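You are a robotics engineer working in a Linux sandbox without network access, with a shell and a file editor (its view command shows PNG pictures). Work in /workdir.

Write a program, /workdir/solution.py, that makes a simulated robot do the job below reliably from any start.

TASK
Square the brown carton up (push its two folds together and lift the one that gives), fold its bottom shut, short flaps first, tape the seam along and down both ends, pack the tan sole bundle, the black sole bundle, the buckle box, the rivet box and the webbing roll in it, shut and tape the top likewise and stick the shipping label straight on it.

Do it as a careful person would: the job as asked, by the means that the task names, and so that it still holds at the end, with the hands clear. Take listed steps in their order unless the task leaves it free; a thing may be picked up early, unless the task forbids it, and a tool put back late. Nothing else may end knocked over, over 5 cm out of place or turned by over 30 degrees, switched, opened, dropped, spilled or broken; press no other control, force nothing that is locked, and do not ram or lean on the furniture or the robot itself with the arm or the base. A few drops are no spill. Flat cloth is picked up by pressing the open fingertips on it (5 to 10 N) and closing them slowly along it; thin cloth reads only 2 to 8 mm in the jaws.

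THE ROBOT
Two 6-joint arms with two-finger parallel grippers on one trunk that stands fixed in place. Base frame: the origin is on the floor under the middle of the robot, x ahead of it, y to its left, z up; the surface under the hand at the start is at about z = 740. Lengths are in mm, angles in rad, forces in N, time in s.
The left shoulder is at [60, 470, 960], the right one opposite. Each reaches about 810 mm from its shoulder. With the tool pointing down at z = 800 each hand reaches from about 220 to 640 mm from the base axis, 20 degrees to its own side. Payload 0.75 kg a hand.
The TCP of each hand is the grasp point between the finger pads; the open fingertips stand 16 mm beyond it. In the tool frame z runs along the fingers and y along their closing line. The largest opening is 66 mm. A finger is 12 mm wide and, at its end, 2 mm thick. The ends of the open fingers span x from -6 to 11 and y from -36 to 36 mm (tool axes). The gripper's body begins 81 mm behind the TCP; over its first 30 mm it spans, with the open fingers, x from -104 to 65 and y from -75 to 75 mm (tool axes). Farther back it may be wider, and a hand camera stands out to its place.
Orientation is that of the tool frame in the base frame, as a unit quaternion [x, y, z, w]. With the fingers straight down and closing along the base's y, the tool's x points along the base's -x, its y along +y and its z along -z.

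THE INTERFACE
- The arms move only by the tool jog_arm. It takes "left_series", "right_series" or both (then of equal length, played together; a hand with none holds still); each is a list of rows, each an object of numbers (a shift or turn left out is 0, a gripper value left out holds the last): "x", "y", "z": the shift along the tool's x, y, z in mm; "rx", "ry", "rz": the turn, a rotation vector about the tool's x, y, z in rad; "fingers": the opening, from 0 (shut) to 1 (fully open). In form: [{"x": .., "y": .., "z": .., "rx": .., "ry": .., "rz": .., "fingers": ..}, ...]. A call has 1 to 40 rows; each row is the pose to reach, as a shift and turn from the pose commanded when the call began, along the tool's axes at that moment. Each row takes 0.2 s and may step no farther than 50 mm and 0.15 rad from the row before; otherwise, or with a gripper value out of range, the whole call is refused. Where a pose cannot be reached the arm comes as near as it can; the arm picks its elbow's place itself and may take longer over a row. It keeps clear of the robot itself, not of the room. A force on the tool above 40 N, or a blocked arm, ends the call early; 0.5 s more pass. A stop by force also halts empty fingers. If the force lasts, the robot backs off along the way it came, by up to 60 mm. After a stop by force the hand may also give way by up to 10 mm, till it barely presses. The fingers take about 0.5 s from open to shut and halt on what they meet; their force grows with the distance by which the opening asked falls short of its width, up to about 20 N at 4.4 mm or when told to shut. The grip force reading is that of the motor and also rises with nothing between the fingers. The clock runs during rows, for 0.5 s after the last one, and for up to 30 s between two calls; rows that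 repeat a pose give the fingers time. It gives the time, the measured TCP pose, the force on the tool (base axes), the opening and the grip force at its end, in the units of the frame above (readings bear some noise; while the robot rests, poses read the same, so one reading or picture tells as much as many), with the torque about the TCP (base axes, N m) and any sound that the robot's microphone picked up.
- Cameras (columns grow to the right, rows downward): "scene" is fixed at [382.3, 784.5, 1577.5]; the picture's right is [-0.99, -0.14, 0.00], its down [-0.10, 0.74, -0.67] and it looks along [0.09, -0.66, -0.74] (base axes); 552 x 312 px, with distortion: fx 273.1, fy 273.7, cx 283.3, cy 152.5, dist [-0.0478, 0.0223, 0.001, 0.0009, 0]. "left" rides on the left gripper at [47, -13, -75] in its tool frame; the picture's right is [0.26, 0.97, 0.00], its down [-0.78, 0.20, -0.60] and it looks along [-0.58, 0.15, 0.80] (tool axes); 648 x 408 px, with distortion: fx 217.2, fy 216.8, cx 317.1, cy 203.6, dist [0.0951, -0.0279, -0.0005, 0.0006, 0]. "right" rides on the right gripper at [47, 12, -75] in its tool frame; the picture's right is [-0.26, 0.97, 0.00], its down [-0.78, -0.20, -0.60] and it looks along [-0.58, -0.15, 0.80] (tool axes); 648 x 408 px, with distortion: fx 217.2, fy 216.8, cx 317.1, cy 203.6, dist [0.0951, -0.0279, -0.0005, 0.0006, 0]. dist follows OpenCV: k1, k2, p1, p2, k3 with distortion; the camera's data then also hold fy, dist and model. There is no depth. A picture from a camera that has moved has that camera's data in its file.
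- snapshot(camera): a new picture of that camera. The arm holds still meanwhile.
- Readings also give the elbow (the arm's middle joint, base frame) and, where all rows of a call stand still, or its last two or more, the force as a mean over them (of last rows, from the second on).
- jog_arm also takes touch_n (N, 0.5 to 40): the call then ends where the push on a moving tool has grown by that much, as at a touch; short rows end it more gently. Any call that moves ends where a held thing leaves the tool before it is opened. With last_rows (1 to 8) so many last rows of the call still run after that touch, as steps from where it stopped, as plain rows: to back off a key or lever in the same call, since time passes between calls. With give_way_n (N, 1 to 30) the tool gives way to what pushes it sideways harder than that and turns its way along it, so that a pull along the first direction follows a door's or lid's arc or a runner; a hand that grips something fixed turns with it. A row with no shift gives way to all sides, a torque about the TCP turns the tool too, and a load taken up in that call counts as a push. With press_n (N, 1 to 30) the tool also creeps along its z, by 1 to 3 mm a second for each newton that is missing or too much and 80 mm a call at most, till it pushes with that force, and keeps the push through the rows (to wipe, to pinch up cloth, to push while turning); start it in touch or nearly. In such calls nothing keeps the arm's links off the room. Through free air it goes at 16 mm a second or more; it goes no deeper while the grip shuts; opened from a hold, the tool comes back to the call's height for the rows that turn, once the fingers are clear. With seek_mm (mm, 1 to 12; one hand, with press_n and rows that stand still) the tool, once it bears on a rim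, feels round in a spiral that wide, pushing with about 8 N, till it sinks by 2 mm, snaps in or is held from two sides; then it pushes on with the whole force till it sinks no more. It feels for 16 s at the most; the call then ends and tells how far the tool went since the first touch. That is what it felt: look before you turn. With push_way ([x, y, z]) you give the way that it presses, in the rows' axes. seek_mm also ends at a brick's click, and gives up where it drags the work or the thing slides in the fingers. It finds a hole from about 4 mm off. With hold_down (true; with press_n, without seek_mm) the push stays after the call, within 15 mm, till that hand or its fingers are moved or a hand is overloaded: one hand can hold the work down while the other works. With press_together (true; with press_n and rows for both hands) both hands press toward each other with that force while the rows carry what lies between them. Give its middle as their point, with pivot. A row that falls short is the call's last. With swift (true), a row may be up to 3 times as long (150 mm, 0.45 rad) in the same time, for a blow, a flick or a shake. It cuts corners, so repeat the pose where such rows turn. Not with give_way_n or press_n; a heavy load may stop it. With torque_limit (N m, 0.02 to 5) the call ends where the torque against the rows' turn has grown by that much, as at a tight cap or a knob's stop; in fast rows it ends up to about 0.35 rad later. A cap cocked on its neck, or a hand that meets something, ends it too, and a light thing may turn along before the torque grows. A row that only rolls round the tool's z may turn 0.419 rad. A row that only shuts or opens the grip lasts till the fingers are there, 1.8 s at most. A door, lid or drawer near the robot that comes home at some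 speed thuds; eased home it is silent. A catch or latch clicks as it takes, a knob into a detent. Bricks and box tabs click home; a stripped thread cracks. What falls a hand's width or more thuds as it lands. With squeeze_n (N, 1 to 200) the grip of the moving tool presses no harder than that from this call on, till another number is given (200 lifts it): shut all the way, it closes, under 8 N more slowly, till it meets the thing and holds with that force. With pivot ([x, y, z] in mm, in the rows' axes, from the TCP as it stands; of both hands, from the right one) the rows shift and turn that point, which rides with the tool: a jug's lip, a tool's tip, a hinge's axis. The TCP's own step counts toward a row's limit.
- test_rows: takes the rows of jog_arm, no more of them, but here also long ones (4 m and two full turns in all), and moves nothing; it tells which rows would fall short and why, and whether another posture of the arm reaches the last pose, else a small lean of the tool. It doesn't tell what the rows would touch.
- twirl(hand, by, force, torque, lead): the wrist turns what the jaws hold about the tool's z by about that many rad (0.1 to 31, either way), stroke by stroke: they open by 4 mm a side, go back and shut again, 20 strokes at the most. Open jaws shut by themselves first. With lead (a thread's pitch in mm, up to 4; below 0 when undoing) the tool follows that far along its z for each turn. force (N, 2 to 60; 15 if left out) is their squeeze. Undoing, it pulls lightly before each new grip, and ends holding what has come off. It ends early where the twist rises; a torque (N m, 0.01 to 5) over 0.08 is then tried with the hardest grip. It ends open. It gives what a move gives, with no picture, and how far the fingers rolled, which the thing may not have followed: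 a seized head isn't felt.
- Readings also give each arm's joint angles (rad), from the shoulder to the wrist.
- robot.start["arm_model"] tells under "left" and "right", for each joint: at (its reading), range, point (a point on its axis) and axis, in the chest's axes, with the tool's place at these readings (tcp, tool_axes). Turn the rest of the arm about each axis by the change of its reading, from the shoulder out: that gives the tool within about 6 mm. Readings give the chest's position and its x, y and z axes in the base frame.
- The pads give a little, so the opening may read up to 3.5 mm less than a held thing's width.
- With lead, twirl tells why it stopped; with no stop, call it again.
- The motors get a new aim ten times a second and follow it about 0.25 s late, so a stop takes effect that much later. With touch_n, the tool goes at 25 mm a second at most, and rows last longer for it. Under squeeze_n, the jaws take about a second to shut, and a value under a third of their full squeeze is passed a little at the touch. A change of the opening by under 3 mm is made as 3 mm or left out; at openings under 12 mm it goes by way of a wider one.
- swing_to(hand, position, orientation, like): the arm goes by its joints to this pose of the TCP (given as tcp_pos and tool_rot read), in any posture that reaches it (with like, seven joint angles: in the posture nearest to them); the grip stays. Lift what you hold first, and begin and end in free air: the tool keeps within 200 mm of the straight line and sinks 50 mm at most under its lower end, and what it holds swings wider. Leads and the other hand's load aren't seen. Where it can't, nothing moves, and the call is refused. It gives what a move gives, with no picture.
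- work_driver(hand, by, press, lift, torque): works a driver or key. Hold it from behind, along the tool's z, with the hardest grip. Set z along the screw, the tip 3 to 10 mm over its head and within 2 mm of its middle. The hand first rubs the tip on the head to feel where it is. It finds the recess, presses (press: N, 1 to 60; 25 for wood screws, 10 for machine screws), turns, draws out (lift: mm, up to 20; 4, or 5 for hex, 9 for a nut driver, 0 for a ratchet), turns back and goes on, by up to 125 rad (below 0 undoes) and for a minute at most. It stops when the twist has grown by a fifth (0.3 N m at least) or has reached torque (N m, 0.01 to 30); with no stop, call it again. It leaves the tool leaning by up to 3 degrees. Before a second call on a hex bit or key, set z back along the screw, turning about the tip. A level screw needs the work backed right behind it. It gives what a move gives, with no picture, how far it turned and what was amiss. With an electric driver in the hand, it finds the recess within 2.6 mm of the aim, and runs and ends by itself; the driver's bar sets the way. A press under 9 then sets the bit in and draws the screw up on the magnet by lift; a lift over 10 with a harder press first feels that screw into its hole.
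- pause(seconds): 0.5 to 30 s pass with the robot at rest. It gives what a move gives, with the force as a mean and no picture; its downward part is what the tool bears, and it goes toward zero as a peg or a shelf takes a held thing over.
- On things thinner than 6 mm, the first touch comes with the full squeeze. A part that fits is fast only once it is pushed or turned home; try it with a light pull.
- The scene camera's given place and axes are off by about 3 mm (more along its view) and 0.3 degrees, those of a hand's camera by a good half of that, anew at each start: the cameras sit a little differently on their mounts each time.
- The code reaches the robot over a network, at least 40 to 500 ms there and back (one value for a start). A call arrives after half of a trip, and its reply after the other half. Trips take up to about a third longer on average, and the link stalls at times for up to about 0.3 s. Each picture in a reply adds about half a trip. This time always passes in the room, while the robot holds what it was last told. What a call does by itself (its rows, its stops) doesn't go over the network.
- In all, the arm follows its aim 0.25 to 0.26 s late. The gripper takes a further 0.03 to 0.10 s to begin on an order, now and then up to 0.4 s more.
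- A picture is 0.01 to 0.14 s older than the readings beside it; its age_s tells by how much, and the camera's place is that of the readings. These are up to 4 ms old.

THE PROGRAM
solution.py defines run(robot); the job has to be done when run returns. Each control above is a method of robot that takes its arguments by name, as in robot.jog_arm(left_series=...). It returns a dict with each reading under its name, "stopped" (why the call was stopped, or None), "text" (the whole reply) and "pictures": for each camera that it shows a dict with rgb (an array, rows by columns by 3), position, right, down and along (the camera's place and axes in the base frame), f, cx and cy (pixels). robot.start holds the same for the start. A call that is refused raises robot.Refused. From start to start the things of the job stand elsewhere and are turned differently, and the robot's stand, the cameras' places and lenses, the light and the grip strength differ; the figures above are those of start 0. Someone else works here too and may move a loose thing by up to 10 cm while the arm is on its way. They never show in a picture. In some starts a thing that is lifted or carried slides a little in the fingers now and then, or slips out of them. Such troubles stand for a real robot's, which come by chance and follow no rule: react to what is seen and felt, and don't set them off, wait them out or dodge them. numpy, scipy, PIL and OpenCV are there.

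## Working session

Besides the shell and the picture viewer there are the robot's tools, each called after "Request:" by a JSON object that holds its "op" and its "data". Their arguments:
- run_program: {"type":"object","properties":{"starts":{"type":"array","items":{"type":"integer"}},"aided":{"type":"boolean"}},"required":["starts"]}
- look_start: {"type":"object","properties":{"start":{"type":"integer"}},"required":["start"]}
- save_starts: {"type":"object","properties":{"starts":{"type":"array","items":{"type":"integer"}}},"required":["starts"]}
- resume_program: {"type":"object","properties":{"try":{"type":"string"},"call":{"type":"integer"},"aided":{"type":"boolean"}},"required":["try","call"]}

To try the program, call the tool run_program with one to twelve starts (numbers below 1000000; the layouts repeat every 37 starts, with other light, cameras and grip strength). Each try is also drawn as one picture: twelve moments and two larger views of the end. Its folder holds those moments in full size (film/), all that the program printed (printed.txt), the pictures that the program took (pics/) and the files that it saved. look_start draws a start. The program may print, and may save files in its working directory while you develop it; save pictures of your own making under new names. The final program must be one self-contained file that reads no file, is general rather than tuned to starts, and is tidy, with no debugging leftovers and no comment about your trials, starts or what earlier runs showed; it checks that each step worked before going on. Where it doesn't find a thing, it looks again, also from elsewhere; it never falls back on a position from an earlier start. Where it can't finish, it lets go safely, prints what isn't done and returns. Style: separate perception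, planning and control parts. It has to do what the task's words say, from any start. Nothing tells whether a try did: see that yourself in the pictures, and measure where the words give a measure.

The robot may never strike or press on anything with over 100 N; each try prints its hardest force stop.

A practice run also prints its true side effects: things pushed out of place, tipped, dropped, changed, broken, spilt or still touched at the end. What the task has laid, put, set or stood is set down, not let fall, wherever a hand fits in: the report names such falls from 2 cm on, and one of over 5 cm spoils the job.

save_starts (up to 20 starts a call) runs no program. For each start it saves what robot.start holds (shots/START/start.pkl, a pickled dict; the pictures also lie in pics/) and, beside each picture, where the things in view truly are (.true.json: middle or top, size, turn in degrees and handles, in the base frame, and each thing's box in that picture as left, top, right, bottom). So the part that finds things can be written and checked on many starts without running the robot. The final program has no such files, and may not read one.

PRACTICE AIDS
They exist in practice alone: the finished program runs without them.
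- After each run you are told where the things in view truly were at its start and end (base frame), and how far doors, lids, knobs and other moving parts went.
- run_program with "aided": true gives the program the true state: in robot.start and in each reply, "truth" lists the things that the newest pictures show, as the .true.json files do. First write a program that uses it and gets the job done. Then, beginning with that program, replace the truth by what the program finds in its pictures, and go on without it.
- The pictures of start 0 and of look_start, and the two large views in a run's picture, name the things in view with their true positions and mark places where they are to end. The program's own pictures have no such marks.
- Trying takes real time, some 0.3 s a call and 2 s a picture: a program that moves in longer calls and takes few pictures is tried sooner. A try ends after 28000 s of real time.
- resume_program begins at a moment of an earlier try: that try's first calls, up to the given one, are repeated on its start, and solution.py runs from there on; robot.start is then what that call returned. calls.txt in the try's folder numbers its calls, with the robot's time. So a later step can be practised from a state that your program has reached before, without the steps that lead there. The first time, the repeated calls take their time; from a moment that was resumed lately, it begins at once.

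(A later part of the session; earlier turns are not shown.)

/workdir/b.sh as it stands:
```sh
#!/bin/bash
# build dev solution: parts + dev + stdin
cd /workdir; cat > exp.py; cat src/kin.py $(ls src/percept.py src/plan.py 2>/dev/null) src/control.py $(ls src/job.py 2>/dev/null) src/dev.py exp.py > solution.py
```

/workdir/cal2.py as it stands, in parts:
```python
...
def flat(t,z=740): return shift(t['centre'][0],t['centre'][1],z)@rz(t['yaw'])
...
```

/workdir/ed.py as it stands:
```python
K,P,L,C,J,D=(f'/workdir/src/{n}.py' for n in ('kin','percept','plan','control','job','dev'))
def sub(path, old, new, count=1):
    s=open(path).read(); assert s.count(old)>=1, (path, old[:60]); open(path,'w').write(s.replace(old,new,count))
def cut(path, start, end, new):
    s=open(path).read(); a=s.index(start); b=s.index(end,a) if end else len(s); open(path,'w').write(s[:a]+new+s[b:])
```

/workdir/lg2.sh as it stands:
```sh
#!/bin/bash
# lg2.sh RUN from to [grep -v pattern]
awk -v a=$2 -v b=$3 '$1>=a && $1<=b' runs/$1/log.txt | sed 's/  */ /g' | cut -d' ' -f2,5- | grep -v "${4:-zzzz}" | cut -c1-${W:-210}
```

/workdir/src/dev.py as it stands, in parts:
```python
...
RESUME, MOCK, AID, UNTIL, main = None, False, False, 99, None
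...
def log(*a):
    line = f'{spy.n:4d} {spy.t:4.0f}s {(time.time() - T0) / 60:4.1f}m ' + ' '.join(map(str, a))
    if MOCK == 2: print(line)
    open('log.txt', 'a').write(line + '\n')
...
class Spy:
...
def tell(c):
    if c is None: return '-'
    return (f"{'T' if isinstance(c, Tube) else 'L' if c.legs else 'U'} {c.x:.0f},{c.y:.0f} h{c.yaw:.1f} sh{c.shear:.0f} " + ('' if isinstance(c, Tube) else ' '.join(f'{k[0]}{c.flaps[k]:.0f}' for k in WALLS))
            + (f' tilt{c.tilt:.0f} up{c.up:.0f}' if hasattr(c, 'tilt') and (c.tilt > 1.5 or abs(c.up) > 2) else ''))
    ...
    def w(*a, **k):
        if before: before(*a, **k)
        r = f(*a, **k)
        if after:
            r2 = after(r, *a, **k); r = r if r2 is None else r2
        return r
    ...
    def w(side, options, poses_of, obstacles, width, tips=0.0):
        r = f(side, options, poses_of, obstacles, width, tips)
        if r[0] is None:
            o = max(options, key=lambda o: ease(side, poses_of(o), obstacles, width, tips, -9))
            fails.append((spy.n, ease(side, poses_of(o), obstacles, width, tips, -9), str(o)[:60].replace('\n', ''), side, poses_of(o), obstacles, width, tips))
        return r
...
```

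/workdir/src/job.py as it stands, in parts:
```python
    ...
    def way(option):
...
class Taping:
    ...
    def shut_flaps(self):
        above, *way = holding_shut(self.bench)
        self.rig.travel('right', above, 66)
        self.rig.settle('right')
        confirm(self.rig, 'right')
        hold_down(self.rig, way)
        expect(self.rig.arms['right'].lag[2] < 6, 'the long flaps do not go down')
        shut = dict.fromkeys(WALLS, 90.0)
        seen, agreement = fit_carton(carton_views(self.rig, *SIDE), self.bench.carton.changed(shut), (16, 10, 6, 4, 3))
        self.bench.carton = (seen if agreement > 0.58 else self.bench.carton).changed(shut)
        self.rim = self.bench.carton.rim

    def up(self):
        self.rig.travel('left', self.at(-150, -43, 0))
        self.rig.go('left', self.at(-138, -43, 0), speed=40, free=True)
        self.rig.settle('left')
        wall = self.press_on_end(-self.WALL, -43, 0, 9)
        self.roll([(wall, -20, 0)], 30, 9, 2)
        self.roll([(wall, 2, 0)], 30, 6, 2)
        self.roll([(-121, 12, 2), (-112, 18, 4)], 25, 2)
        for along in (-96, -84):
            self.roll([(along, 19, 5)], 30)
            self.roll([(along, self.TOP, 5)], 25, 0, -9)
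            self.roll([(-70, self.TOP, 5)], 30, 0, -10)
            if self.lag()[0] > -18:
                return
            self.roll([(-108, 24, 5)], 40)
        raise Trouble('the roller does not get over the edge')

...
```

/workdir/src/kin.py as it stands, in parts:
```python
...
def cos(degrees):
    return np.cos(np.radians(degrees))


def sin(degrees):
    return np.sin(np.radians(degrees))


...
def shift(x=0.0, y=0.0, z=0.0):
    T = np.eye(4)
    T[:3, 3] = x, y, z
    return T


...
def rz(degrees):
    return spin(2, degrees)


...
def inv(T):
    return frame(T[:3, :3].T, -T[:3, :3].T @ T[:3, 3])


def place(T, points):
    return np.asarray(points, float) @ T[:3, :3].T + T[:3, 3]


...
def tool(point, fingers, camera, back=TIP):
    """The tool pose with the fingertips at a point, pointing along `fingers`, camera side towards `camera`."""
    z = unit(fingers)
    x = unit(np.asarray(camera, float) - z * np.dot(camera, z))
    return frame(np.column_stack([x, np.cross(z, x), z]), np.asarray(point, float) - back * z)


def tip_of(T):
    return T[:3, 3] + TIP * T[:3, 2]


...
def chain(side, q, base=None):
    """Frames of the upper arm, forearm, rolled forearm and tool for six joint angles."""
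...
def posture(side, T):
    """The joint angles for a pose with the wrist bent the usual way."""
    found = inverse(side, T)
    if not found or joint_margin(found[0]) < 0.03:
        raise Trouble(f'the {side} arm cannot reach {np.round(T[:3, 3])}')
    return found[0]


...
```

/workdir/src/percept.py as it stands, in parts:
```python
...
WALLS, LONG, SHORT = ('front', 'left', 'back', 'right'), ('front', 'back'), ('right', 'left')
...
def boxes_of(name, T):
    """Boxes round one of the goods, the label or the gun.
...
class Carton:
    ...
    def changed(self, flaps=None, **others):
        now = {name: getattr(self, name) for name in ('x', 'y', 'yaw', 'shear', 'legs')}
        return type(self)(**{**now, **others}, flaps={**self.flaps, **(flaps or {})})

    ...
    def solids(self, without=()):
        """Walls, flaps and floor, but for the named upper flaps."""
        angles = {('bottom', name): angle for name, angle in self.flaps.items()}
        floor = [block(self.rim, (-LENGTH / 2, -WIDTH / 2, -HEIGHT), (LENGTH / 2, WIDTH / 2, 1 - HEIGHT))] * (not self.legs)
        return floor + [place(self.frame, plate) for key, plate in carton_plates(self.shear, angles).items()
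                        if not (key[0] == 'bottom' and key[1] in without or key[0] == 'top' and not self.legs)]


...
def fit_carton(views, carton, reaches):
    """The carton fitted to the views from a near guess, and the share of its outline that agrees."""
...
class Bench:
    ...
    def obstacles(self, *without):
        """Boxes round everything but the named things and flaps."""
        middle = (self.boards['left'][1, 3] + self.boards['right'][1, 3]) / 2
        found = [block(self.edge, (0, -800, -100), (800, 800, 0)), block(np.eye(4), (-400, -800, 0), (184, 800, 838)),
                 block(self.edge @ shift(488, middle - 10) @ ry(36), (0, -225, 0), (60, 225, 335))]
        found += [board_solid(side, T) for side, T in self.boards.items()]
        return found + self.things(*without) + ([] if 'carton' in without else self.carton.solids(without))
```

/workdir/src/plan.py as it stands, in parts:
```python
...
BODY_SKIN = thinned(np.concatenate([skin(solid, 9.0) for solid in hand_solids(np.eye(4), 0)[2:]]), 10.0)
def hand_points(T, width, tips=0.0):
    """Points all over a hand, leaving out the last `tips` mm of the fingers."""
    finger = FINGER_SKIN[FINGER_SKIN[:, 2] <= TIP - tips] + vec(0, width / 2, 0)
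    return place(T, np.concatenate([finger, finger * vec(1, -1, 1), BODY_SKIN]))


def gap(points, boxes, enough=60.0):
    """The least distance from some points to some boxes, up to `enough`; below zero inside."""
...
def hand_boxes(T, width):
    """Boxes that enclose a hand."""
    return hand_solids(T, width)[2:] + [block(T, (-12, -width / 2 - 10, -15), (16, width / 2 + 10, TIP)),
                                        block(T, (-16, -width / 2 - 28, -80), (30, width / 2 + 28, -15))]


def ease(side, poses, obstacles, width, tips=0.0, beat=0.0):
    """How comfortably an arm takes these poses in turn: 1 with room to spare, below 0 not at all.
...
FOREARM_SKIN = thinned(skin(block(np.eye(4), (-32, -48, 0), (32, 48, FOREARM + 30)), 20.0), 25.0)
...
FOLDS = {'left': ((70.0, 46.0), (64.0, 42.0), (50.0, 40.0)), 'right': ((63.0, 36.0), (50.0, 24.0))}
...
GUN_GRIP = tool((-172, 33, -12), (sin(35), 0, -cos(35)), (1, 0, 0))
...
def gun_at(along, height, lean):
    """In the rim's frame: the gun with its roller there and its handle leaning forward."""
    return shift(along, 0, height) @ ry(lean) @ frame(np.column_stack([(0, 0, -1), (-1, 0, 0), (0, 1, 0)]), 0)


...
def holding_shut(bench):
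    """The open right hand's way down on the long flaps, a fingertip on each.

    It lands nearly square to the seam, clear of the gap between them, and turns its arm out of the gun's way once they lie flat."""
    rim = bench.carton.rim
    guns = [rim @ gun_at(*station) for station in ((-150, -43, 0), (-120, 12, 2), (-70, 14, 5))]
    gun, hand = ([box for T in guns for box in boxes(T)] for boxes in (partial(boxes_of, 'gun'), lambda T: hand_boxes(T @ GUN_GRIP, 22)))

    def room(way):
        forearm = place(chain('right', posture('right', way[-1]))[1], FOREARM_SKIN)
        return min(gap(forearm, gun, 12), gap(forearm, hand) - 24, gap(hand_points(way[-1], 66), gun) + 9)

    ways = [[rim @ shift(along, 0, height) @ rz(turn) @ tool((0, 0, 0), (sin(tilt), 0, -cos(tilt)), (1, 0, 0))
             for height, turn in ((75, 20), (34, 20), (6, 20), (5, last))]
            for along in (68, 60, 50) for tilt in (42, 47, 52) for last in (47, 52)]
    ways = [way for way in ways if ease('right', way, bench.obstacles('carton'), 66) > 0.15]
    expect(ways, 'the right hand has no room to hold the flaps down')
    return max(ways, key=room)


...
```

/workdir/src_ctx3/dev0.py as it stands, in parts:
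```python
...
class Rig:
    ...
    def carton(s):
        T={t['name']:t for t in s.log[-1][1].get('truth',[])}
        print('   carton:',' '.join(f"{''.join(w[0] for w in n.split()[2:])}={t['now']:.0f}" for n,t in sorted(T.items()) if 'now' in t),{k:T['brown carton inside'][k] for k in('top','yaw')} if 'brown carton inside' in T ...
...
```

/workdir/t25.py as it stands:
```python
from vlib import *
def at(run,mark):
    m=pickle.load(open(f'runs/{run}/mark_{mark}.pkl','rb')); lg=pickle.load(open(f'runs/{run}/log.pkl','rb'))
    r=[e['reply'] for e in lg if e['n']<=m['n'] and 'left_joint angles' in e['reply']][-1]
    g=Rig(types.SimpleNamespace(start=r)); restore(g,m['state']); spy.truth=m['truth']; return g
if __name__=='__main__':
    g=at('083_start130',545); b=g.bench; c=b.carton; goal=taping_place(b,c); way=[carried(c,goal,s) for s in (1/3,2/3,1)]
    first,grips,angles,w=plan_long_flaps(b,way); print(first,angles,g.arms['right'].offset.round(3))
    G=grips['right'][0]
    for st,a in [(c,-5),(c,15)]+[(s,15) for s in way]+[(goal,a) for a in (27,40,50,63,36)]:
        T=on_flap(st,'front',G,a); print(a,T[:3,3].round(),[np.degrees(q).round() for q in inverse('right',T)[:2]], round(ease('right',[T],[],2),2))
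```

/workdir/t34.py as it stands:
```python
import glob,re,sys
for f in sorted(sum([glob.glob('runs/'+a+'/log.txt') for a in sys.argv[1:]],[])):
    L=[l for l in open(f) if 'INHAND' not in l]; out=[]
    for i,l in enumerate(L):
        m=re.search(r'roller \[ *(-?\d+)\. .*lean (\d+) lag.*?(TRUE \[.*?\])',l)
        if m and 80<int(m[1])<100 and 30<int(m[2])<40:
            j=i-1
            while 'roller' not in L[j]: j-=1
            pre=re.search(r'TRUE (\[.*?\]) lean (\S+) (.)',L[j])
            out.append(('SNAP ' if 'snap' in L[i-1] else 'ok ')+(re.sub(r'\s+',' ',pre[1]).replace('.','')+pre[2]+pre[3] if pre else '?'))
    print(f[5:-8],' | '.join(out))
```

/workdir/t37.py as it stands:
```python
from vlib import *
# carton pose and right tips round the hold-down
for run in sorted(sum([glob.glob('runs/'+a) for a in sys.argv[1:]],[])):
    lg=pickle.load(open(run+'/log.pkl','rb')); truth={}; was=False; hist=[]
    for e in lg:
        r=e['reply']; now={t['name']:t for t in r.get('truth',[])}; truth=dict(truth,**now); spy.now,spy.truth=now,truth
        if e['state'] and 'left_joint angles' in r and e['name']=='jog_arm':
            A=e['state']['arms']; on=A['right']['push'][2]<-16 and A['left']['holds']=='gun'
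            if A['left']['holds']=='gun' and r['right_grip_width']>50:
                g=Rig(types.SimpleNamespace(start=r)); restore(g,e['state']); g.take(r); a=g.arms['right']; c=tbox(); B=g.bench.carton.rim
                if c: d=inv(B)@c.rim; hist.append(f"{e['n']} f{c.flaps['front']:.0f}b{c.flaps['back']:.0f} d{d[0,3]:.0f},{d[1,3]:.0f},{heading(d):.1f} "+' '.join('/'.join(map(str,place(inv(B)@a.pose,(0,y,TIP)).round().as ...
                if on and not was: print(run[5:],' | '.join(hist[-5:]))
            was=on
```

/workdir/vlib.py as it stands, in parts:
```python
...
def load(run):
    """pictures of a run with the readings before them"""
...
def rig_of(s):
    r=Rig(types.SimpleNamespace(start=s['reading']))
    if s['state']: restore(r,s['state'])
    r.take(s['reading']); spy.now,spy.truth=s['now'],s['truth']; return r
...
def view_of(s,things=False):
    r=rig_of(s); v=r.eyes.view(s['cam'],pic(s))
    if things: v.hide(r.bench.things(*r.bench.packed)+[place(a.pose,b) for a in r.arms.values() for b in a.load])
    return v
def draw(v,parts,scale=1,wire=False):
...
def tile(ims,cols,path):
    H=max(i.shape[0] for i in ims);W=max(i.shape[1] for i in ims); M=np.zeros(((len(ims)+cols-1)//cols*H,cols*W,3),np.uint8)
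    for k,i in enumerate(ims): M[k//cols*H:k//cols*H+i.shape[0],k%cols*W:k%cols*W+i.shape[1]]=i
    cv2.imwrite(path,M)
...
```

View /workdir/v/a.png

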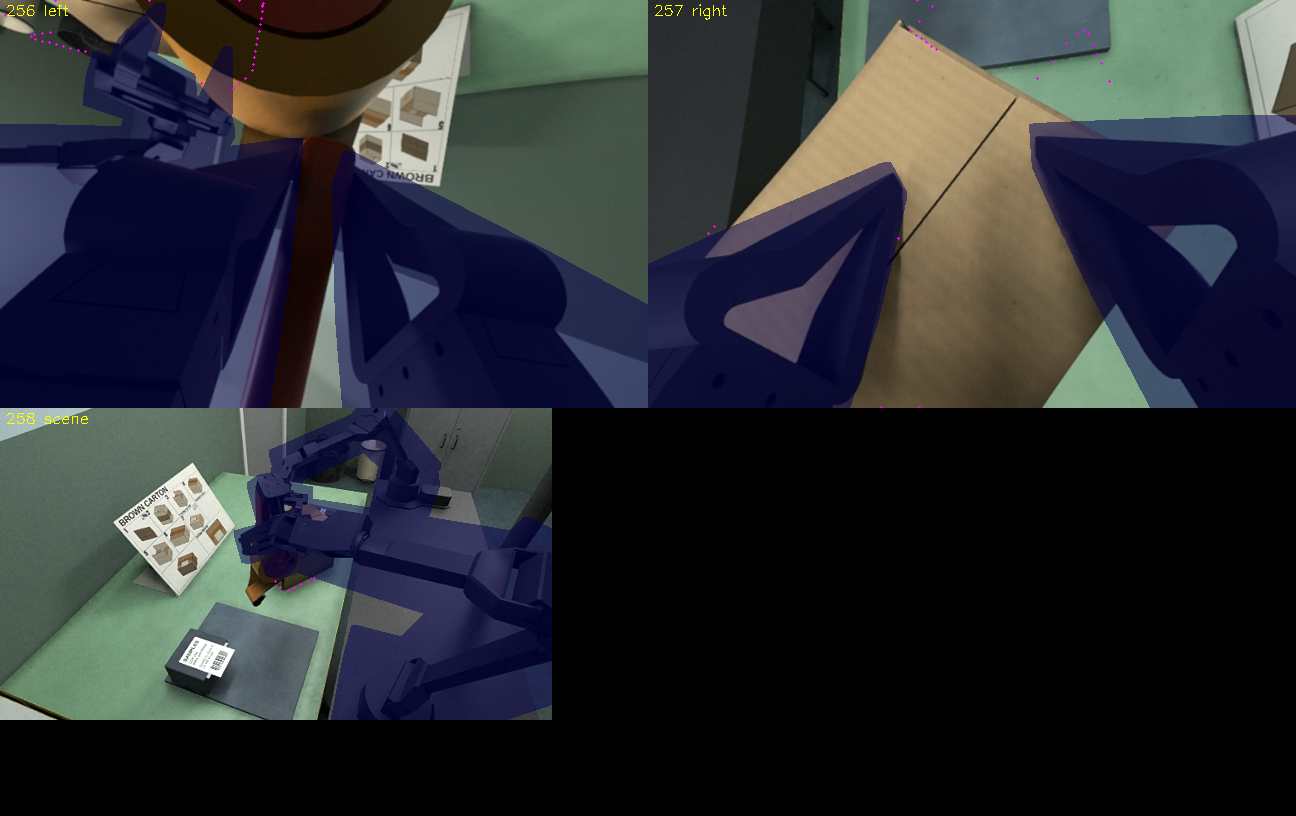

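```bash
cd /workdir && python - <<'E'
from ed import *
cut(L,"    ways = [[rim @ shift(along, 0, height) @ rz(turn)","    ways = [way for way in ways if ease('right', way, bench.obstacles('carton'), 66) > 0.15]",
'''    ways = [[rim @ shift(along, 0, height) @ rz(turn) @ tool((0, 0, 0), (sin(tilt), 0, -cos(tilt)), (1, 0, 0))
             for height, turn, tilt in ((75, 20, 36), (34, 20, 36), (14, 26, 36), (8, last_turn, 40), (5, last_turn, last_tilt))]
            for along in (68, 60, 50) for last_tilt in (42, 47) for last_turn in (47, 52)]
''')
sub(L,"It lands nearly square to the seam, clear of the gap between them, and turns its arm out of the gun's way once they lie flat.",
      "It lands steeply and nearly square to the seam, clear of the gap between them, and then swings its arm out of the gun's way.")
cut(J,"        shut = dict.fromkeys(WALLS, 90.0)\n","    def up(self):","        self.bench.carton = self.bench.carton.changed(dict.fromkeys(WALLS, 90.0))\n\n")
E
./b.sh <<'E'
RESUME=('086_start233','231'); UNTIL=4
E
cat > t40.py <<'E'
from t25 import *
for run in sorted(glob.glob('runs/086_*')):
    run=run[5:]; ns=[l.split()[0] for l in open(f'runs/{run}/log.txt') if '> put_back left' in l]; out=[]
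    for n in ns[:1]+ns[-1:]:
        g=at(run,n); b=g.bench; c=b.carton
        try: w=holding_shut(b)
        except Trouble as e: out.append('NONE'); continue
        X=inv(c.rim)@w[-1]; guns=[c.rim @ gun_at(*s) for s in ((-150, -43, 0), (-120, 12, 2), (-70, 14, 5))]
        fore=place(chain('right', posture('right', w[-1]))[1], FOREARM_SKIN)
        out.append(f"{c.x:.0f} h{c.yaw:.0f}: al{tip_of(X)[0]:.0f} tilt{np.degrees(np.arccos(-X[2,2])):.0f} turn{np.degrees(np.arctan2(X[1,2],X[0,2])):.0f} ease{ease('right',w,[],66):.1f} gun{gap(fore,[x for T in guns for x in boxes_of('gun',T)]):.0f} hand{gap(fore,[x for T in guns for x in hand_boxes(T@GUN_GRIP,22)]):.0f}")
    print(run,' | '.join(out))
E
python t40.py
```

```text
086_start166 422 h50: al60 tilt47 turn52 ease0.7 gun13 hand27 | 422 h50: al60 tilt47 turn52 ease0.7 gun13 hand27
086_start183 382 h45: al68 tilt42 turn52 ease0.9 gun25 hand38 | 384 h46: al68 tilt47 turn52 ease1.0 gun33 hand42
086_start212 381 h48: al68 tilt47 turn52 ease1.0 gun29 hand42 | 381 h48: al68 tilt47 turn52 ease1.0 gun29 hand42
086_start221 381 h51: al68 tilt47 turn52 ease1.0 gun20 hand36 | 384 h47: al68 tilt42 turn52 ease1.0 gun27 hand36
086_start222 378 h49: al68 tilt47 turn52 ease1.0 gun29 hand43 | 381 h48: al68 tilt47 turn52 ease1.0 gun33 hand42
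086_start223 384 h47: al68 tilt42 turn52 ease0.9 gun25 hand37 | 382 h49: al68 tilt47 turn52 ease1.0 gun32 hand41
086_start224 382 h49: al68 tilt47 turn52 ease1.0 gun29 hand43 | 385 h48: al68 tilt47 turn52 ease1.0 gun34 hand43
086_start225 383 h50: al68 tilt47 turn52 ease1.0 gun20 hand36 | 385 h47: al68 tilt47 turn52 ease1.0 gun33 hand42
086_start226 377 h51: al68 tilt47 turn52 ease1.0 gun24 hand39 | 384 h47: al68 tilt42 turn52 ease1.0 gun27 hand35
086_start229 387 h49: al68 tilt47 turn52 ease0.5 gun30 hand42 | 386 h51: al68 tilt47 turn52 ease0.6 gun29 hand42
086_start232 382 h50: al68 tilt47 turn52 ease1.0 gun25 hand40 | 384 h49: al68 tilt47 turn52 ease1.0 gun32 hand41
086_start233 384 h48: al68 tilt47 turn52 ease1.0 gun28 hand42 | 386 h48: al68 tilt47 turn52 ease1.0 gun33 hand43
```

Request:
{"op": "resume_program", "data": {"try": "086_start233", "call": 231, "aided": true}}

```text
start 233: the program ran to its end; ended at 805 s after 141 calls; force stops 0; side effects: none; picture: runs/088_start233/film.png
truly, at the start (base frame, mm): brown carton middle [364.0, 94.0, 742.0], turned -93.0 degrees; tan sole bundle middle [387.0, -232.0, 768.0], turned -91.0 degrees; brown carton inside top [319.0, 96.0, 823.0], turned -93.0 degrees; black sole bundle middle [380.0, -322.0, 768.0], turned -91.0 degrees; buckle box middle [542.0, -235.0, 767.0], turned -98.0 degrees; rivet box middle [536.0, -313.0, 765.0], turned -98.0 degrees; webbing roll middle [516.0, -395.0, 761.0], turned -94.0 degrees; shipping label middle [490.0, 457.0, 824.0], turned -91.0 degrees; brown carton left wall middle [366.0, 124.0, 748.0], turned to 2.0 degrees (shut 90.0, open 0.0); brown carton left bottom flap middle [278.0, 129.0, 748.0], turned to 0.0 degrees (shut 90.0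, open 0.0); brown carton front bottom flap middle [273.0, 99.0, 742.0], turned to 0.0 degrees (shut 90.0, open 0.0); brown carton left top flap middle [453.0, 119.0, 748.0], turned to 0.0 degrees (shut 90.0, open 0.0); brown carton front top flap middle [455.0, 89.0, 742.0], turned to 0.0 degrees (shut 90.0, open 0.0); red tape gun middle [415.0, 309.0, 778.0], turned -1.0 degrees; brown carton back wall middle [356.0, -66.0, 751.0], turned to 178.0 degrees (shut 90.0, open 0.0); brown carton back bottom flap middle [265.0, -61.0, 751.0], turned to 0.0 degrees (shut 90.0, open 0.0)
truly, at the end (base frame, mm): brown carton middle [335.0, 37.0, 871.0], turned -125.0 degrees; tan sole bundle middle [387.0, -232.0, 768.0], turned -91.0 degrees; brown carton inside top [401.0, -10.0, 916.0], turned -125.0 degrees; black sole bundle middle [380.0, -322.0, 768.0], turned -91.0 degrees; buckle box middle [542.0, -235.0, 767.0], turned -98.0 degrees; rivet box middle [536.0, -313.0, 765.0], turned -98.0 degrees; webbing roll middle [516.0, -395.0, 761.0], turned -94.0 degrees; shipping label middle [490.0, 457.0, 824.0], turned -91.0 degrees; brown carton right wall middle [337.0, -102.0, 871.0], turned to 89.9 degrees (shut 90.0, open 0.0); brown carton left bottom flap middle [443.0, 48.0, 918.0], turned to 90.0 degrees (shut 90.0, open 0.0); brown carton right bottom flap middle [360.0, -68.0, 918.0], turned to 90.0 degrees (shut 90.0, open 0.0); brown carton left wall middle [466.0, 81.0, 871.0], turned to 89.9 degrees (shut 90.0, open 0.0); brown carton front bottom flap middle [368.0, 14.0, 922.0], turned to 90.2 degrees (shut 90.0, open 0.0); brown carton back bottom flap middle [435.0, -34.0, 922.0], turned to 90.3 degrees (shut 90.0, open 0.0); red tape gun middle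 [419.0, 316.0, 778.0], turned 0.0 degrees; brown carton right top flap middle [336.0, -101.0, 784.0], turned to 0.1 degrees (shut 90.0, open 0.0)
truly, parts that move: brown carton left wall turns from 90 (shut) to 0 (open) degrees: 2 at the start, 2 to 90 on the way, 89.9 at the end; brown carton left bottom flap turns from 90 (shut) to 0 (open) degrees: 0 at the start, 0 to 90 on the way, 90 at the end; brown carton front bottom flap turns from 90 (shut) to 0 (open) degrees: 0 at the start, 0 to 90.3 on the way, 90.2 at the end; brown carton left top flap turns from 90 (shut) to 0 (open) degrees: 0 at the start, 0 to 0 on the way, 0 at the end; brown carton front top flap turns from 90 (shut) to 0 (open) degrees: 0 at the start, -0.6 to 1 on the way, 0.6 at the end; brown carton back wall turns from 90 (shut) to 0 (open) degrees: 178 at the start, 90 to 178 on the way, 90.1 at the end; brown carton back bottom flap turns from 90 (shut) to 0 (open) degrees: 0 at the start, 0 to 90.3 on the way, 90.3 at the end; brown carton right bottom flap turns from 90 (shut) to 0 (open) degrees: 87.2 at the start, 87.2 to 90 on the way, 90 at the end
372 finished
```

```bash
cd /workdir && python t37.py 088_start233; python t34.py 088_start233;  W=200 ./lg2.sh 088_start233 250 310 'share\|INHAND\|refine\|turn 20' | grep -v "heard: rip$" | head -40
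```

```text
088_start233 250 f51b51 d1,-2,-0.7 55/33/74 78/-29/74 | 251 f51b51 d1,-2,-0.7 56/33/76 79/-29/75 | 252 f51b51 d1,-2,-0.7 57/31/76 80/-30/76 | 255 f80b79 d7,-8,3.2 45/18/17 97/-22/17 | 256 f90b90 d7,-10,3.2 41/16/5 93/-24/6
088_start233 315 f90b90 d1,-2,-1.2 49/30/78 72/-32/78 | 316 f90b90 d1,-2,-1.2 50/31/79 73/-31/79 | 317 f90b90 d1,-2,-1.2 48/31/75 71/-31/74 | 320 f90b90 d1,-2,-1.3 35/20/5 87/-20/5 | 321 f90b90 d1,-2,-1.3 34/19/5 86/-22/5
088_start233 SNAP [-84 20 15]6L | ok [-88 12 16]6L
256 SHUT L 384,-13 h48.1 sh90 f90 l90 b90 r90 TRUE L 396,-14 h51.3 sh90 f90 l90 b90 r90
261 roller [-125. -1. -42.] lean -0 lag[ 0. -1. 1.] F[-6. -7. -3.] w21.6 TRUE [-130. 20. -38.] lean -0 L 396,-14 h51.3 sh90 f90 l90 b90 r90
262 roller [-109. -6. -40.] lean -1 lag[16. -6. 3.] F[-9. -6. -3.] w22.3 TRUE [-125. 14. -39.] lean 2 L 396,-14 h51.3 sh90 f90 l90 b90 r90
263 roller [-104. -8. -12.] lean -1 lag[21. -8. 8.] F[-5. -0. -7.] w22.6 TRUE [-125. 10. -12.] lean 3 L 396,-13 h51.2 sh90 f90 l90 b90 r90
264 roller [-99. -12. 13.] lean -2 lag[ 27. -12. 11.] F[ 1. 3. -4.] w22.1 TRUE [-111. 8. 15.] lean 0 L 396,-13 h51.2 sh90 f90 l90 b90 r90
265 roller [-101. -6. 20.] lean 3 lag[11. -6. 2.] F[-6. -6. -3.] w21.6 TRUE [-107. 13. 22.] lean 3 L 396,-13 h51.2 sh90 f90 l90 b90 r90
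266 roller [-96. -1. 22.] lean 5 lag[ 0. -1. 3.] F[-5. -7. -2.] w21.6 TRUE [-104. 17. 24.] lean 5 L 396,-13 h51.2 sh90 f90 l90 b90 r90
267 roller [-98. 3. 13.] lean 6 lag[-2. 3. -1.] F[-4. -7. 4.] w21.6 TRUE [-104. 19. 16.] lean 6 L 396,-13 h51.2 sh90 f90 l90 b90 r90
268 roller [-78. 5. 13.] lean 6 lag[-8. 5. -2.] F[-5. -5. 3.] w21.6 TRUE [-84. 20. 15.] lean 6 L 396,-13 h51.2 sh90 f90 l90 b90 r90
274 !! heard: snap, rip, rip
274 roller [89. 5. 12.] lean 34 lag[-1. 5. -2.] F[-1. 5. -0.] w21.6 TRUE [84. 8. 15.] lean 34 L 396,-14 h51.2 sh90 f90 l90 b90 r90
275 roller [109. 3. 12.] lean 59 lag[ 1. 3. -3.] F[-3. 4. 0.] w21.6 TRUE [102. 1. 14.] lean 59 L 396,-14 h51.2 sh90 f90 l90 b90 r90
276 roller [125. 2. 6.] lean 72 lag[ 5. 2. -5.] F[-3. 4. -2.] w21.6 TRUE [120. -1. 8.] lean 72 L 396,-14 h51.2 sh90 f90 l90 b90 r90
277 roller [135. -1. -5.] lean 76 lag[ 2. -1. 7.] F[ 1. -1. -3.] w21.6 TRUE [129. -3. -3.] lean 76 L 396,-14 h51.2 sh90 f90 l90 b90 r90
278 roller [133. -2. -10.] lean 76 lag[ 8. -2. 2.] F[ 5. -4. -5.] w21.6 TRUE [126. -3. -9.] lean 76 L 396,-14 h51.2 sh90 f90 l90 b90 r90
279 roller [128. -1. -13.] lean 76 lag[ 3. -1. -1.] F[11. -4. -4.] w22.1 TRUE [127. -3. -19.] lean 73 L 396,-14 h51.1 sh90 f90 l90 b90 r90
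280 roller [127. 1. -32.] lean 76 lag[2. 1. 4.] F[ 9. 1. -1.] w22.1 TRUE [127. -2. -42.] lean 72 L 396,-14 h51.1 sh90 f90 l90 b90 r90
281 roller [127. 2. -38.] lean 76 lag[1. 2. 3.] F[ 8. -1. -1.] w22.1 TRUE [127. -2. -48.] lean 72 L 396,-14 h51.1 sh90 f90 l90 b90 r90
282 roller [119. -1. -39.] lean 50 lag[-6. -1. 3.] F[ 6. -5. -6.] w22.6 TRUE [128. -0. -45.] lean 45 L 396,-14 h51.2 sh90 f90 l90 b90 r90
283 !! heard: snap
283 roller [121. 0. -38.] lean 43 lag[-6. 0. 5.] F[ 6. -6. -5.] w22.6 TRUE [132. 1. -44.] lean 37 L 396,-14 h51.2 sh90 f90 l90 b90 r90
284 roller [159. -0. -36.] lean 42 lag[ 1. -0. 7.] F[-2. 5. -4.] w22.6 TRUE [168. -0. -42.] lean 36 L 396,-14 h51.2 sh90 f90 l90 b90 r90
286 > put_back left
294 grip l tip[382 297 766] lag[-2 3 0] F[ 0 0 -4] w46
295 done L 395,-15 h51.2 sh90 f90 l90 b90 r90
301 SEEN L 393,-15 h52.4 sh89 f88 l90 b89 r90 (0.86) TRUE L 395,-15 h51.1 sh90 f90 l90 b90 r90
301 tape 0.8 0.8 -0.0 -0.0 -0.0 -0.0 -0.0 -0.0 0.6 0.8 0.8 0.8 0.8 0.3 0.3
301 tape 0.8 0.8 -0.0 -0.0 -0.0 -0.0 -0.0 -0.0 0.6 0.8 0.8 0.8 0.8 0.3 0.3
301 > pick_up left gun
310 grip l tip[384 295 766] lag[0 0 0] F[-2 1 4] w22
```

```bash
cd /workdir && cat vlib.py | head -40; sed -n '/^def fit(/,/^def wall_frames/p' src/percept.py; cat > t41.py <<'E'
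from vlib import *
run=sys.argv[1]; ims=[]
for s in load(run):
    if s['n'] in [int(a) for a in sys.argv[2:]]:
        v=view_of(s); r=rig_of(s); c=r.bench.carton.changed(dict.fromkeys(WALLS,90.0))
        for reaches in ((16,10,6,4,3),(30,20,12,8,5,3),(45,30,20,12,8,5,3)):
            f,a=fit_carton([v],c,reaches); print(s['n'],tell(c),'->',tell(f),round(a,2))
        ims.append(draw(v,[('card',f.solids())],1))
tile(ims,2,'v/a.png')
E
python t41.py 087_start233 257 370
```

```text
import pickle,numpy as np,cv2,sys,glob,types
for f in ('kin','percept','plan','control','job','dev'): exec(compile(open(f'/workdir/src/{f}.py').read(),f'/workdir/src/{f}.py','exec'))
spy=types.SimpleNamespace(now={},truth={},shear=2.0,n=0,t=0)
def load(run):
    """pictures of a run with the readings before them"""
    lg=pickle.load(open(f'/workdir/runs/{run}/log.pkl','rb')); out=[]; last=None; truth={}
    for e in lg:
        r=e['reply']; now={t['name']:t for t in r.get('truth',[])}; truth=dict(truth,**now)
        if 'left_joint angles' in r: last=r
        for c,p in r['cams'].items():
            out.append(dict(n=e['n'],cam=c,meta=p,file=f'/workdir/runs/{run}/p{e["n"]:03d}_{c}.png',reading=last,truth=truth,now=now,state=e.get('state'),tag=e.get('tag')))
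    return out
def rig_of(s):
    r=Rig(types.SimpleNamespace(start=s['reading']))
    if s['state']: restore(r,s['state'])
    r.take(s['reading']); spy.now,spy.truth=s['now'],s['truth']; return r
def pic(s): return dict(s['meta'],rgb=cv2.imread(s['file'])[:,:,::-1])
def view_of(s,things=False):
    r=rig_of(s); v=r.eyes.view(s['cam'],pic(s))
    if things: v.hide(r.bench.things(*r.bench.packed)+[place(a.pose,b) for a in r.arms.values() for b in a.load])
    return v
def draw(v,parts,scale=1,wire=False):
    im=np.clip(v.rgb,0,255).astype(np.uint8)[:,:,::-1].copy(); im[v.hidden>0]=im[v.hidden>0]//2+np.uint8([40,0,0])
    im=cv2.resize(im,None,fx=scale,fy=scale,interpolation=cv2.INTER_CUBIC)
    for c,solids in parts:
        if wire:
            pairs=edges_of(solids); share=np.tile(np.linspace(0,1,25),len(pairs)); pairs=np.repeat(pairs,25,0)
        else: pairs,share,normal=v.outline(solids)
        if not len(pairs): continue
        px,ok=v.project(along_edges(np.concatenate(solids),pairs,share))
        for u in px[ok]: cv2.circle(im,tuple(np.round((u+.5)*scale-.5).astype(int).tolist()),0 if wire else 1,(255,0,255),-1)
    return im
def tile(ims,cols,path):
    H=max(i.shape[0] for i in ims);W=max(i.shape[1] for i in ims); M=np.zeros(((len(ims)+cols-1)//cols*H,cols*W,3),np.uint8)
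    for k,i in enumerate(ims): M[k//cols*H:k//cols*H+i.shape[0],k%cols*W:k%cols*W+i.shape[1]]=i
    cv2.imwrite(path,M)
def grey(a): return cv2.cvtColor(np.clip(128+127*a,0,255).astype(np.uint8),cv2.COLOR_GRAY2BGR)
def face(v,F,x0,x1,y0,y1,px=3,step=20):
    """picture rectified on the xy plane of frame F (x right, y up)"""
    Y,X=np.meshgrid(np.arange(y1,y0,-1/px),np.arange(x0,x1,1/px),indexing='ij')
def fit(views, model, guess, spread, reaches, cameras=None):
    """Adjust parameters until the model's outlines lie on the colour steps in the views.

    `model(p)` lists (colour, boxes); `cameras(p)`, if given, lists the views' poses.  The parameters are
    expected within `spread` of zero.  Returns them and, for each view and part, how many outline points were looked at and how many agree."""
    p = np.array(guess, float)
    for reach in reaches:
        parts, marks = model(p), []
        for v, view in enumerate(views):
            view.pose = cameras(p)[v] if cameras else view.pose
            for k, (colour, solids) in enumerate(parts):
                pairs, share, normal = view.outline(solids)
                if len(pairs):
                    pixels = view.project(along_edges(np.concatenate(solids), pairs, share))[0]
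                    found, clear = view.find_steps(colour, pixels, normal, reach)
                    marks.append((v, k, len(pairs), pairs[clear], share[clear], normal[clear], found[clear]))

        def misses(p):
            corners = [np.concatenate(solids) for _, solids in model(p)]
            poses = cameras(p) if cameras else [None] * len(views)
            return [((views[v].project(along_edges(corners[k], pairs, share), poses[v])[0] - found) * normal).sum(axis=1)
                    for v, k, _, pairs, share, normal, found in marks] + [np.zeros(0)]

        for _ in range(2):
            miss = np.concatenate(misses(p))
            slopes = np.column_stack([(np.concatenate(misses(p + d)) - miss) * 100 for d in np.diag(spread) / 100])
            move, scale = np.zeros(len(p)), max(0.7, reach / 6)
            for _ in range(8):
                weight = 0.2 / (1 + ((miss + slopes @ move) / scale) ** 2) ** 2 / scale ** 2
                move = -np.linalg.solve(slopes.T @ (slopes * weight[:, None]) + np.eye(len(p)),
                                        slopes.T @ (weight * miss) + p / spread)
            p = p + move * spread
    tally = np.zeros((len(views), len(parts), 2))
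    for (v, k, count, *_), miss in zip(marks, misses(p)):
        tally[v, k] = count, (np.abs(miss) < 2).sum()
    for v, view in enumerate(views):
        view.pose = cameras(p)[v] if cameras else view.pose
    return p, tally


# The carton's frame: origin under the middle of its front wall's outside; x from the bottom to the top
# opening, y along that wall towards the fold it shares with the left wall, z into the tube.
CARD, LENGTH, WIDTH, HEIGHT, FLAP = 3.5, 220.0, 160.0, 101.0, 80.0
WALLS, LONG, SHORT = ('front', 'left', 'back', 'right'), ('front', 'back'), ('right', 'left')


def wall_frames(shear):
257 L 384,-13 h48.1 sh90 f90 l90 b90 r90 -> L 392,-10 h51.3 sh90 f90 l90 b90 r90 0.48
257 L 384,-13 h48.1 sh90 f90 l90 b90 r90 -> L 391,-11 h51.4 sh89 f90 l90 b90 r90 0.41
257 L 384,-13 h48.1 sh90 f90 l90 b90 r90 -> L 392,-11 h51.5 sh89 f90 l90 b90 r90 0.41
370 L 444,-18 h64.1 sh90 f90 l90 b90 r90 -> L 444,-18 h64.1 sh90 f90 l90 b90 r90 0.0
370 L 444,-18 h64.1 sh90 f90 l90 b90 r90 -> L 444,-18 h64.1 sh90 f90 l90 b90 r90 0.0
370 L 444,-18 h64.1 sh90 f90 l90 b90 r90 -> L 444,-18 h64.1 sh90 f90 l90 b90 r90 0.0
```

```bash
cd /workdir && cat > t40.py <<'E'
from t25 import *
for run in ['086_start166','086_start183','086_start221','086_start226','086_start229','086_start233']:
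    ns=[l.split()[0] for l in open(f'runs/{run}/log.txt') if '> put_back left' in l]
    g=at(run,ns[-1]); b=g.bench; c=b.carton
    for c in (c, c.changed(legs=True)):
      out=[]
      guns=[c.rim @ gun_at(*s) for s in ((-150, -43, 0), (-120, 12, 2), (-70, 14, 5))]
      for turn in (36,42,47):
        best=[]
        for along in (60,68,76,84):
          for tilt in (36,42,47):
            T=c.rim @ shift(along, 0, 5) @ rz(turn) @ tool((0, 0, 0), (sin(tilt), 0, -cos(tilt)), (1, 0, 0))
            if ease('right',[T,shift(z=70)@T],b.obstacles('carton'),66)<0.15 or gap(place(T,BODY_SKIN),c.changed(dict.fromkeys(LONG,90)).solids())<8: continue
            fore=place(chain('right', posture('right', T))[1], FOREARM_SKIN)
            a,h=gap(fore,[x for T in guns for x in boxes_of('gun',T)]),gap(fore,[x for T in guns for x in hand_boxes(T@GUN_GRIP,22)])
            best.append((min(a,12,h-24),round(a),round(h),along,tilt))
        out.append(f'{turn}: '+' '.join(str(max([x for x in best if x[3]<=m],default=(0,))[1:]) for m in (68,76,84)))
      print(run[9:],f'{c.x:.0f} h{c.yaw:.0f}',' | '.join(out).replace(', ',','))
E
python t40.py
```

```text
166 422 h50 36: (-9,5,60,42) (-10,7,76,42) (-12,8,84,42) | 42: (-4,15,68,42) (-4,15,76,42) (-4,15,76,42) | 47: (2,20,60,42) (2,20,60,42) (2,20,60,42)
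166 422 h50 36: (-9,5,60,42) (-10,7,76,42) (-12,8,84,42) | 42: (-4,15,68,42) (-4,15,76,42) (-4,15,76,42) | 47: (2,20,60,42) (2,20,60,42) (2,20,60,42)
183 384 h46 36: (6,14,68,42) (6,14,68,42) (6,14,68,42) | 42: (16,23,60,42) (16,23,60,42) (16,23,60,42) | 47: (21,29,60,42) (21,29,60,42) (21,29,60,42)
183 384 h46 36: (4,18,60,42) (4,18,60,42) (4,18,60,42) | 42: (12,26,60,42) (12,26,60,42) (12,26,60,42) | 47: (18,31,60,42) (18,31,60,42) (18,31,60,42)
221 384 h47 36: (6,16,60,42) (6,16,60,42) (6,16,60,42) | 42: (14,24,68,42) (14,24,68,42) (14,24,68,42) | 47: (22,31,60,42) (22,31,60,42) (22,31,60,42)
221 384 h47 36: (4,17,60,42) (4,17,60,42) (4,17,60,42) | 42: (12,25,60,42) (12,25,60,42) (12,25,60,42) | 47: (18,31,60,42) (18,31,60,42) (18,31,60,42)
226 384 h47 36: (6,16,60,42) (6,16,60,42) (6,16,60,42) | 42: (14,23,68,42) (14,23,68,42) (14,23,68,42) | 47: (21,30,60,42) (21,30,60,42) (21,30,60,42)
226 384 h47 36: (4,17,60,42) (4,17,60,42) (4,17,60,42) | 42: (12,25,60,42) (12,25,60,42) (12,25,60,42) | 47: (18,31,60,42) (18,31,60,42) (18,31,60,42)
229 386 h51 36: (3,19,60,42) (3,19,60,42) (3,19,60,42) | 42: (12,26,60,42) (12,26,60,42) (12,26,60,42) | 47: (17,30,60,42) (17,30,60,42) (17,30,60,42)
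229 386 h51 36: (1,15,68,42) (0,17,76,42) (0,17,76,42) | 42: (9,24,68,42) (9,24,68,42) (9,24,68,42) | 47: (15,29,60,42) (15,29,60,42) (15,29,60,42)
233 386 h48 36: (6,16,60,42) (6,16,60,42) (6,16,60,42) | 42: (13,23,68,42) (13,23,68,42) (13,23,68,42) | 47: (20,29,60,42) (20,29,60,42) (20,29,60,42)
233 386 h48 36: (3,16,60,42) (3,16,60,42) (3,16,60,42) | 42: (11,23,60,42) (11,23,60,42) (11,23,60,42) | 47: (16,29,60,42) (16,29,60,42) (16,29,60,42)
```

```bash
cd /workdir && python - <<'E'
from ed import *
cut(L,"    ways = [[rim @ shift(along, 0, height) @ rz(turn)","    ways = [way for way in ways if ease('right', way, bench.obstacles('carton'), 66) > 0.15]",
'''    ways = [[rim @ shift(along, 0, height) @ rz(turn) @ tool((0, 0, 0), (sin(tilt), 0, -cos(tilt)), (1, 0, 0))
             for height, turn, tilt in ((75, 40, 40), (34, 40, 40), (14, 40, 42), (5, last_turn, last_tilt))]
            for last_turn in (46, 52) for last_tilt in (42, 47) for along in (60, 68, 50)]
''')
sub(L,"It lands steeply and nearly square to the seam, clear of the gap between them, and then swings its arm out of the gun's way.",
      "It lands square enough to the seam to miss the gap between them, and then swings its arm out of the gun's way.")
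sub(L,"min(gap(forearm, gun, 12), gap(forearm, hand) - 24, gap(hand_points(way[-1], 66), gun) + 9)","min(gap(forearm, gun) - 8, gap(forearm, hand, 28) - 24, gap(hand_points(way[-1], 66), gun) + 1)")
E
./b.sh <<'E'
RESUME=('086_start233','231'); UNTIL=4
E
cat > t40.py <<'E'
from t25 import *
for run in sorted(glob.glob('runs/086_*'))[:6]:
    run=run[5:]; ns=[l.split()[0] for l in open(f'runs/{run}/log.txt') if '> put_back left' in l]; out=[]
    for n in ns[:1]+ns[-1:]:
        g=at(run,n); b=g.bench; c=b.carton
        try: w=holding_shut(b)
        except Trouble as e: out.append('NONE'); continue
        X=inv(c.rim)@w[-1]; guns=[c.rim @ gun_at(*s) for s in ((-150, -43, 0), (-120, 12, 2), (-70, 14, 5))]
        fore=place(chain('right', posture('right', w[-1]))[1], FOREARM_SKIN)
        out.append(f"{c.x:.0f} h{c.yaw:.0f}: al{tip_of(X)[0]:.0f} tilt{np.degrees(np.arccos(-X[2,2])):.0f} turn{np.degrees(np.arctan2(X[1,2],X[0,2])):.0f} ease{ease('right',w,[],66):.1f} gun{gap(fore,[x for T in guns for x in boxes_of('gun',T)]):.0f} hand{gap(fore,[x for T in guns for x in hand_boxes(T@GUN_GRIP,22)]):.0f} {gap(hand_points(w[-1],66),[x for T in guns for x in boxes_of('gun',T)]):.0f}")
    print(run,' | '.join(out))
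E
python t40.py
```

```text
086_start166 422 h50: al68 tilt47 turn52 ease0.5 gun12 hand27 2 | 422 h50: al68 tilt47 turn52 ease0.5 gun12 hand27 2
086_start183 382 h45: al68 tilt42 turn46 ease1.0 gun20 hand32 4 | 384 h46: al68 tilt42 turn52 ease1.0 gun27 hand34 5
086_start212 381 h48: al68 tilt42 turn52 ease1.0 gun22 hand34 5 | 381 h48: al68 tilt42 turn52 ease1.0 gun22 hand34 5
086_start221 381 h51: al68 tilt42 turn52 ease1.0 gun13 hand29 5 | 384 h47: al68 tilt42 turn46 ease1.0 gun20 hand29 4
086_start222 378 h49: al68 tilt42 turn52 ease1.0 gun21 hand34 5 | 381 h48: al68 tilt42 turn52 ease1.0 gun26 hand34 5
086_start223 384 h47: al68 tilt42 turn46 ease1.0 gun18 hand30 4 | 382 h49: al68 tilt42 turn52 ease1.0 gun24 hand32 5
```

Request:
{"op": "resume_program", "data": {"try": "086_start233", "call": 231, "aided": true}}

```text
start 233: the program ran to its end; ended at 634 s after 70 calls; force stops 0; side effects: none; picture: runs/089_start233/film.png
truly, at the start (base frame, mm): brown carton middle [364.0, 94.0, 742.0], turned -93.0 degrees; tan sole bundle middle [387.0, -232.0, 768.0], turned -91.0 degrees; brown carton inside top [319.0, 96.0, 823.0], turned -93.0 degrees; black sole bundle middle [380.0, -322.0, 768.0], turned -91.0 degrees; buckle box middle [542.0, -235.0, 767.0], turned -98.0 degrees; rivet box middle [536.0, -313.0, 765.0], turned -98.0 degrees; webbing roll middle [516.0, -395.0, 761.0], turned -94.0 degrees; shipping label middle [490.0, 457.0, 824.0], turned -91.0 degrees; brown carton left wall middle [366.0, 124.0, 748.0], turned to 2.0 degrees (shut 90.0, open 0.0); brown carton left bottom flap middle [278.0, 129.0, 748.0], turned to 0.0 degrees (shut 90.0, open 0.0); brown carton front bottom flap middle [273.0, 99.0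, 742.0], turned to 0.0 degrees (shut 90.0, open 0.0); brown carton left top flap middle [453.0, 119.0, 748.0], turned to 0.0 degrees (shut 90.0, open 0.0); brown carton front top flap middle [455.0, 89.0, 742.0], turned to 0.0 degrees (shut 90.0, open 0.0); red tape gun middle [415.0, 309.0, 778.0], turned -1.0 degrees; brown carton back wall middle [356.0, -66.0, 751.0], turned to 178.0 degrees (shut 90.0, open 0.0); brown carton back bottom flap middle [265.0, -61.0, 751.0], turned to 0.0 degrees (shut 90.0, open 0.0)
truly, at the end (base frame, mm): brown carton middle [326.0, 40.0, 871.0], turned -133.0 degrees; tan sole bundle middle [387.0, -232.0, 768.0], turned -91.0 degrees; brown carton inside top [386.0, -15.0, 916.0], turned -133.0 degrees; black sole bundle middle [380.0, -322.0, 768.0], turned -91.0 degrees; buckle box middle [542.0, -235.0, 767.0], turned -98.0 degrees; rivet box middle [536.0, -313.0, 765.0], turned -98.0 degrees; webbing roll middle [516.0, -395.0, 761.0], turned -94.0 degrees; shipping label middle [490.0, 457.0, 824.0], turned -91.0 degrees; brown carton right bottom flap middle [338.0, -67.0, 918.0], turned to 90.0 degrees (shut 90.0, open 0.0); brown carton right wall middle [310.0, -98.0, 871.0], turned to 90.1 degrees (shut 90.0, open 0.0); brown carton left bottom flap middle [435.0, 37.0, 918.0], turned to 90.0 degrees (shut 90.0, open 0.0); brown carton left wall middle [462.0, 67.0, 871.0], turned to 90.1 degrees (shut 90.0, open 0.0); brown carton front bottom flap middle [356.0, 12.0, 922.0], turned to 90.2 degrees (shut 90.0, open 0.0); brown carton back bottom flap middle [417.0, -43.0, 922.0], turned to 90.3 degrees (shut 90.0, open 0.0); brown carton back wall middle [447.0, -71.0, 871.0], turned to 89.9 degrees (shut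 90.0, open 0.0); red tape gun middle [417.0, 312.0, 778.0], turned -1.0 degrees
truly, parts that move: brown carton left wall turns from 90 (shut) to 0 (open) degrees: 2 at the start, 2 to 90.2 on the way, 90.1 at the end; brown carton left bottom flap turns from 90 (shut) to 0 (open) degrees: 0 at the start, 0 to 90 on the way, 90 at the end; brown carton front bottom flap turns from 90 (shut) to 0 (open) degrees: 0 at the start, 0 to 90.3 on the way, 90.2 at the end; brown carton left top flap turns from 90 (shut) to 0 (open) degrees: 0 at the start, 0 to 0 on the way, 0 at the end; brown carton front top flap turns from 90 (shut) to 0 (open) degrees: 0 at the start, -1.4 to 1 on the way, -1.4 at the end; brown carton back wall turns from 90 (shut) to 0 (open) degrees: 178 at the start, 89.9 to 178 on the way, 89.9 at the end; brown carton back bottom flap turns from 90 (shut) to 0 (open) degrees: 0 at the start, 0 to 90.3 on the way, 90.3 at the end; brown carton right bottom flap turns from 90 (shut) to 0 (open) degrees: 87.2 at the start, 87.2 to 90 on the way, 90 at the end
301 finished
```

```bash
cd /workdir && python t37.py 089_start233; python t34.py 089_start233; grep "tape \|TROUBLE" runs/089_start233/log.txt | cut -c1-150
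```

```text
089_start233 250 f51b51 d1,-2,-0.7 46/27/74 88/-23/74 | 251 f51b51 d1,-2,-0.7 46/26/74 89/-24/74 | 252 f51b51 d1,-2,-0.7 47/26/74 89/-25/74 | 255 f78b78 d3,-3,-0.9 45/21/19 97/-20/19 | 256 f90b90 d1,-5,-0.8 44/19/5 96/-21/5
089_start233 ok [-78 6 15]6L
 301  632s  2.9m    tape 0.9 0.9 0.8 0.8 0.8 0.8 0.8 0.8 0.8 0.8 0.8 0.8 0.8 0.3 0.3
 301  632s  2.9m    tape 0.9 0.9 0.8 0.8 0.8 0.8 0.8 0.8 0.8 0.8 0.8 0.8 0.8 0.3 0.3
```

```bash
cd /workdir && ./b.sh <<'E'
AID=False
E
```

```text
(no output)
```

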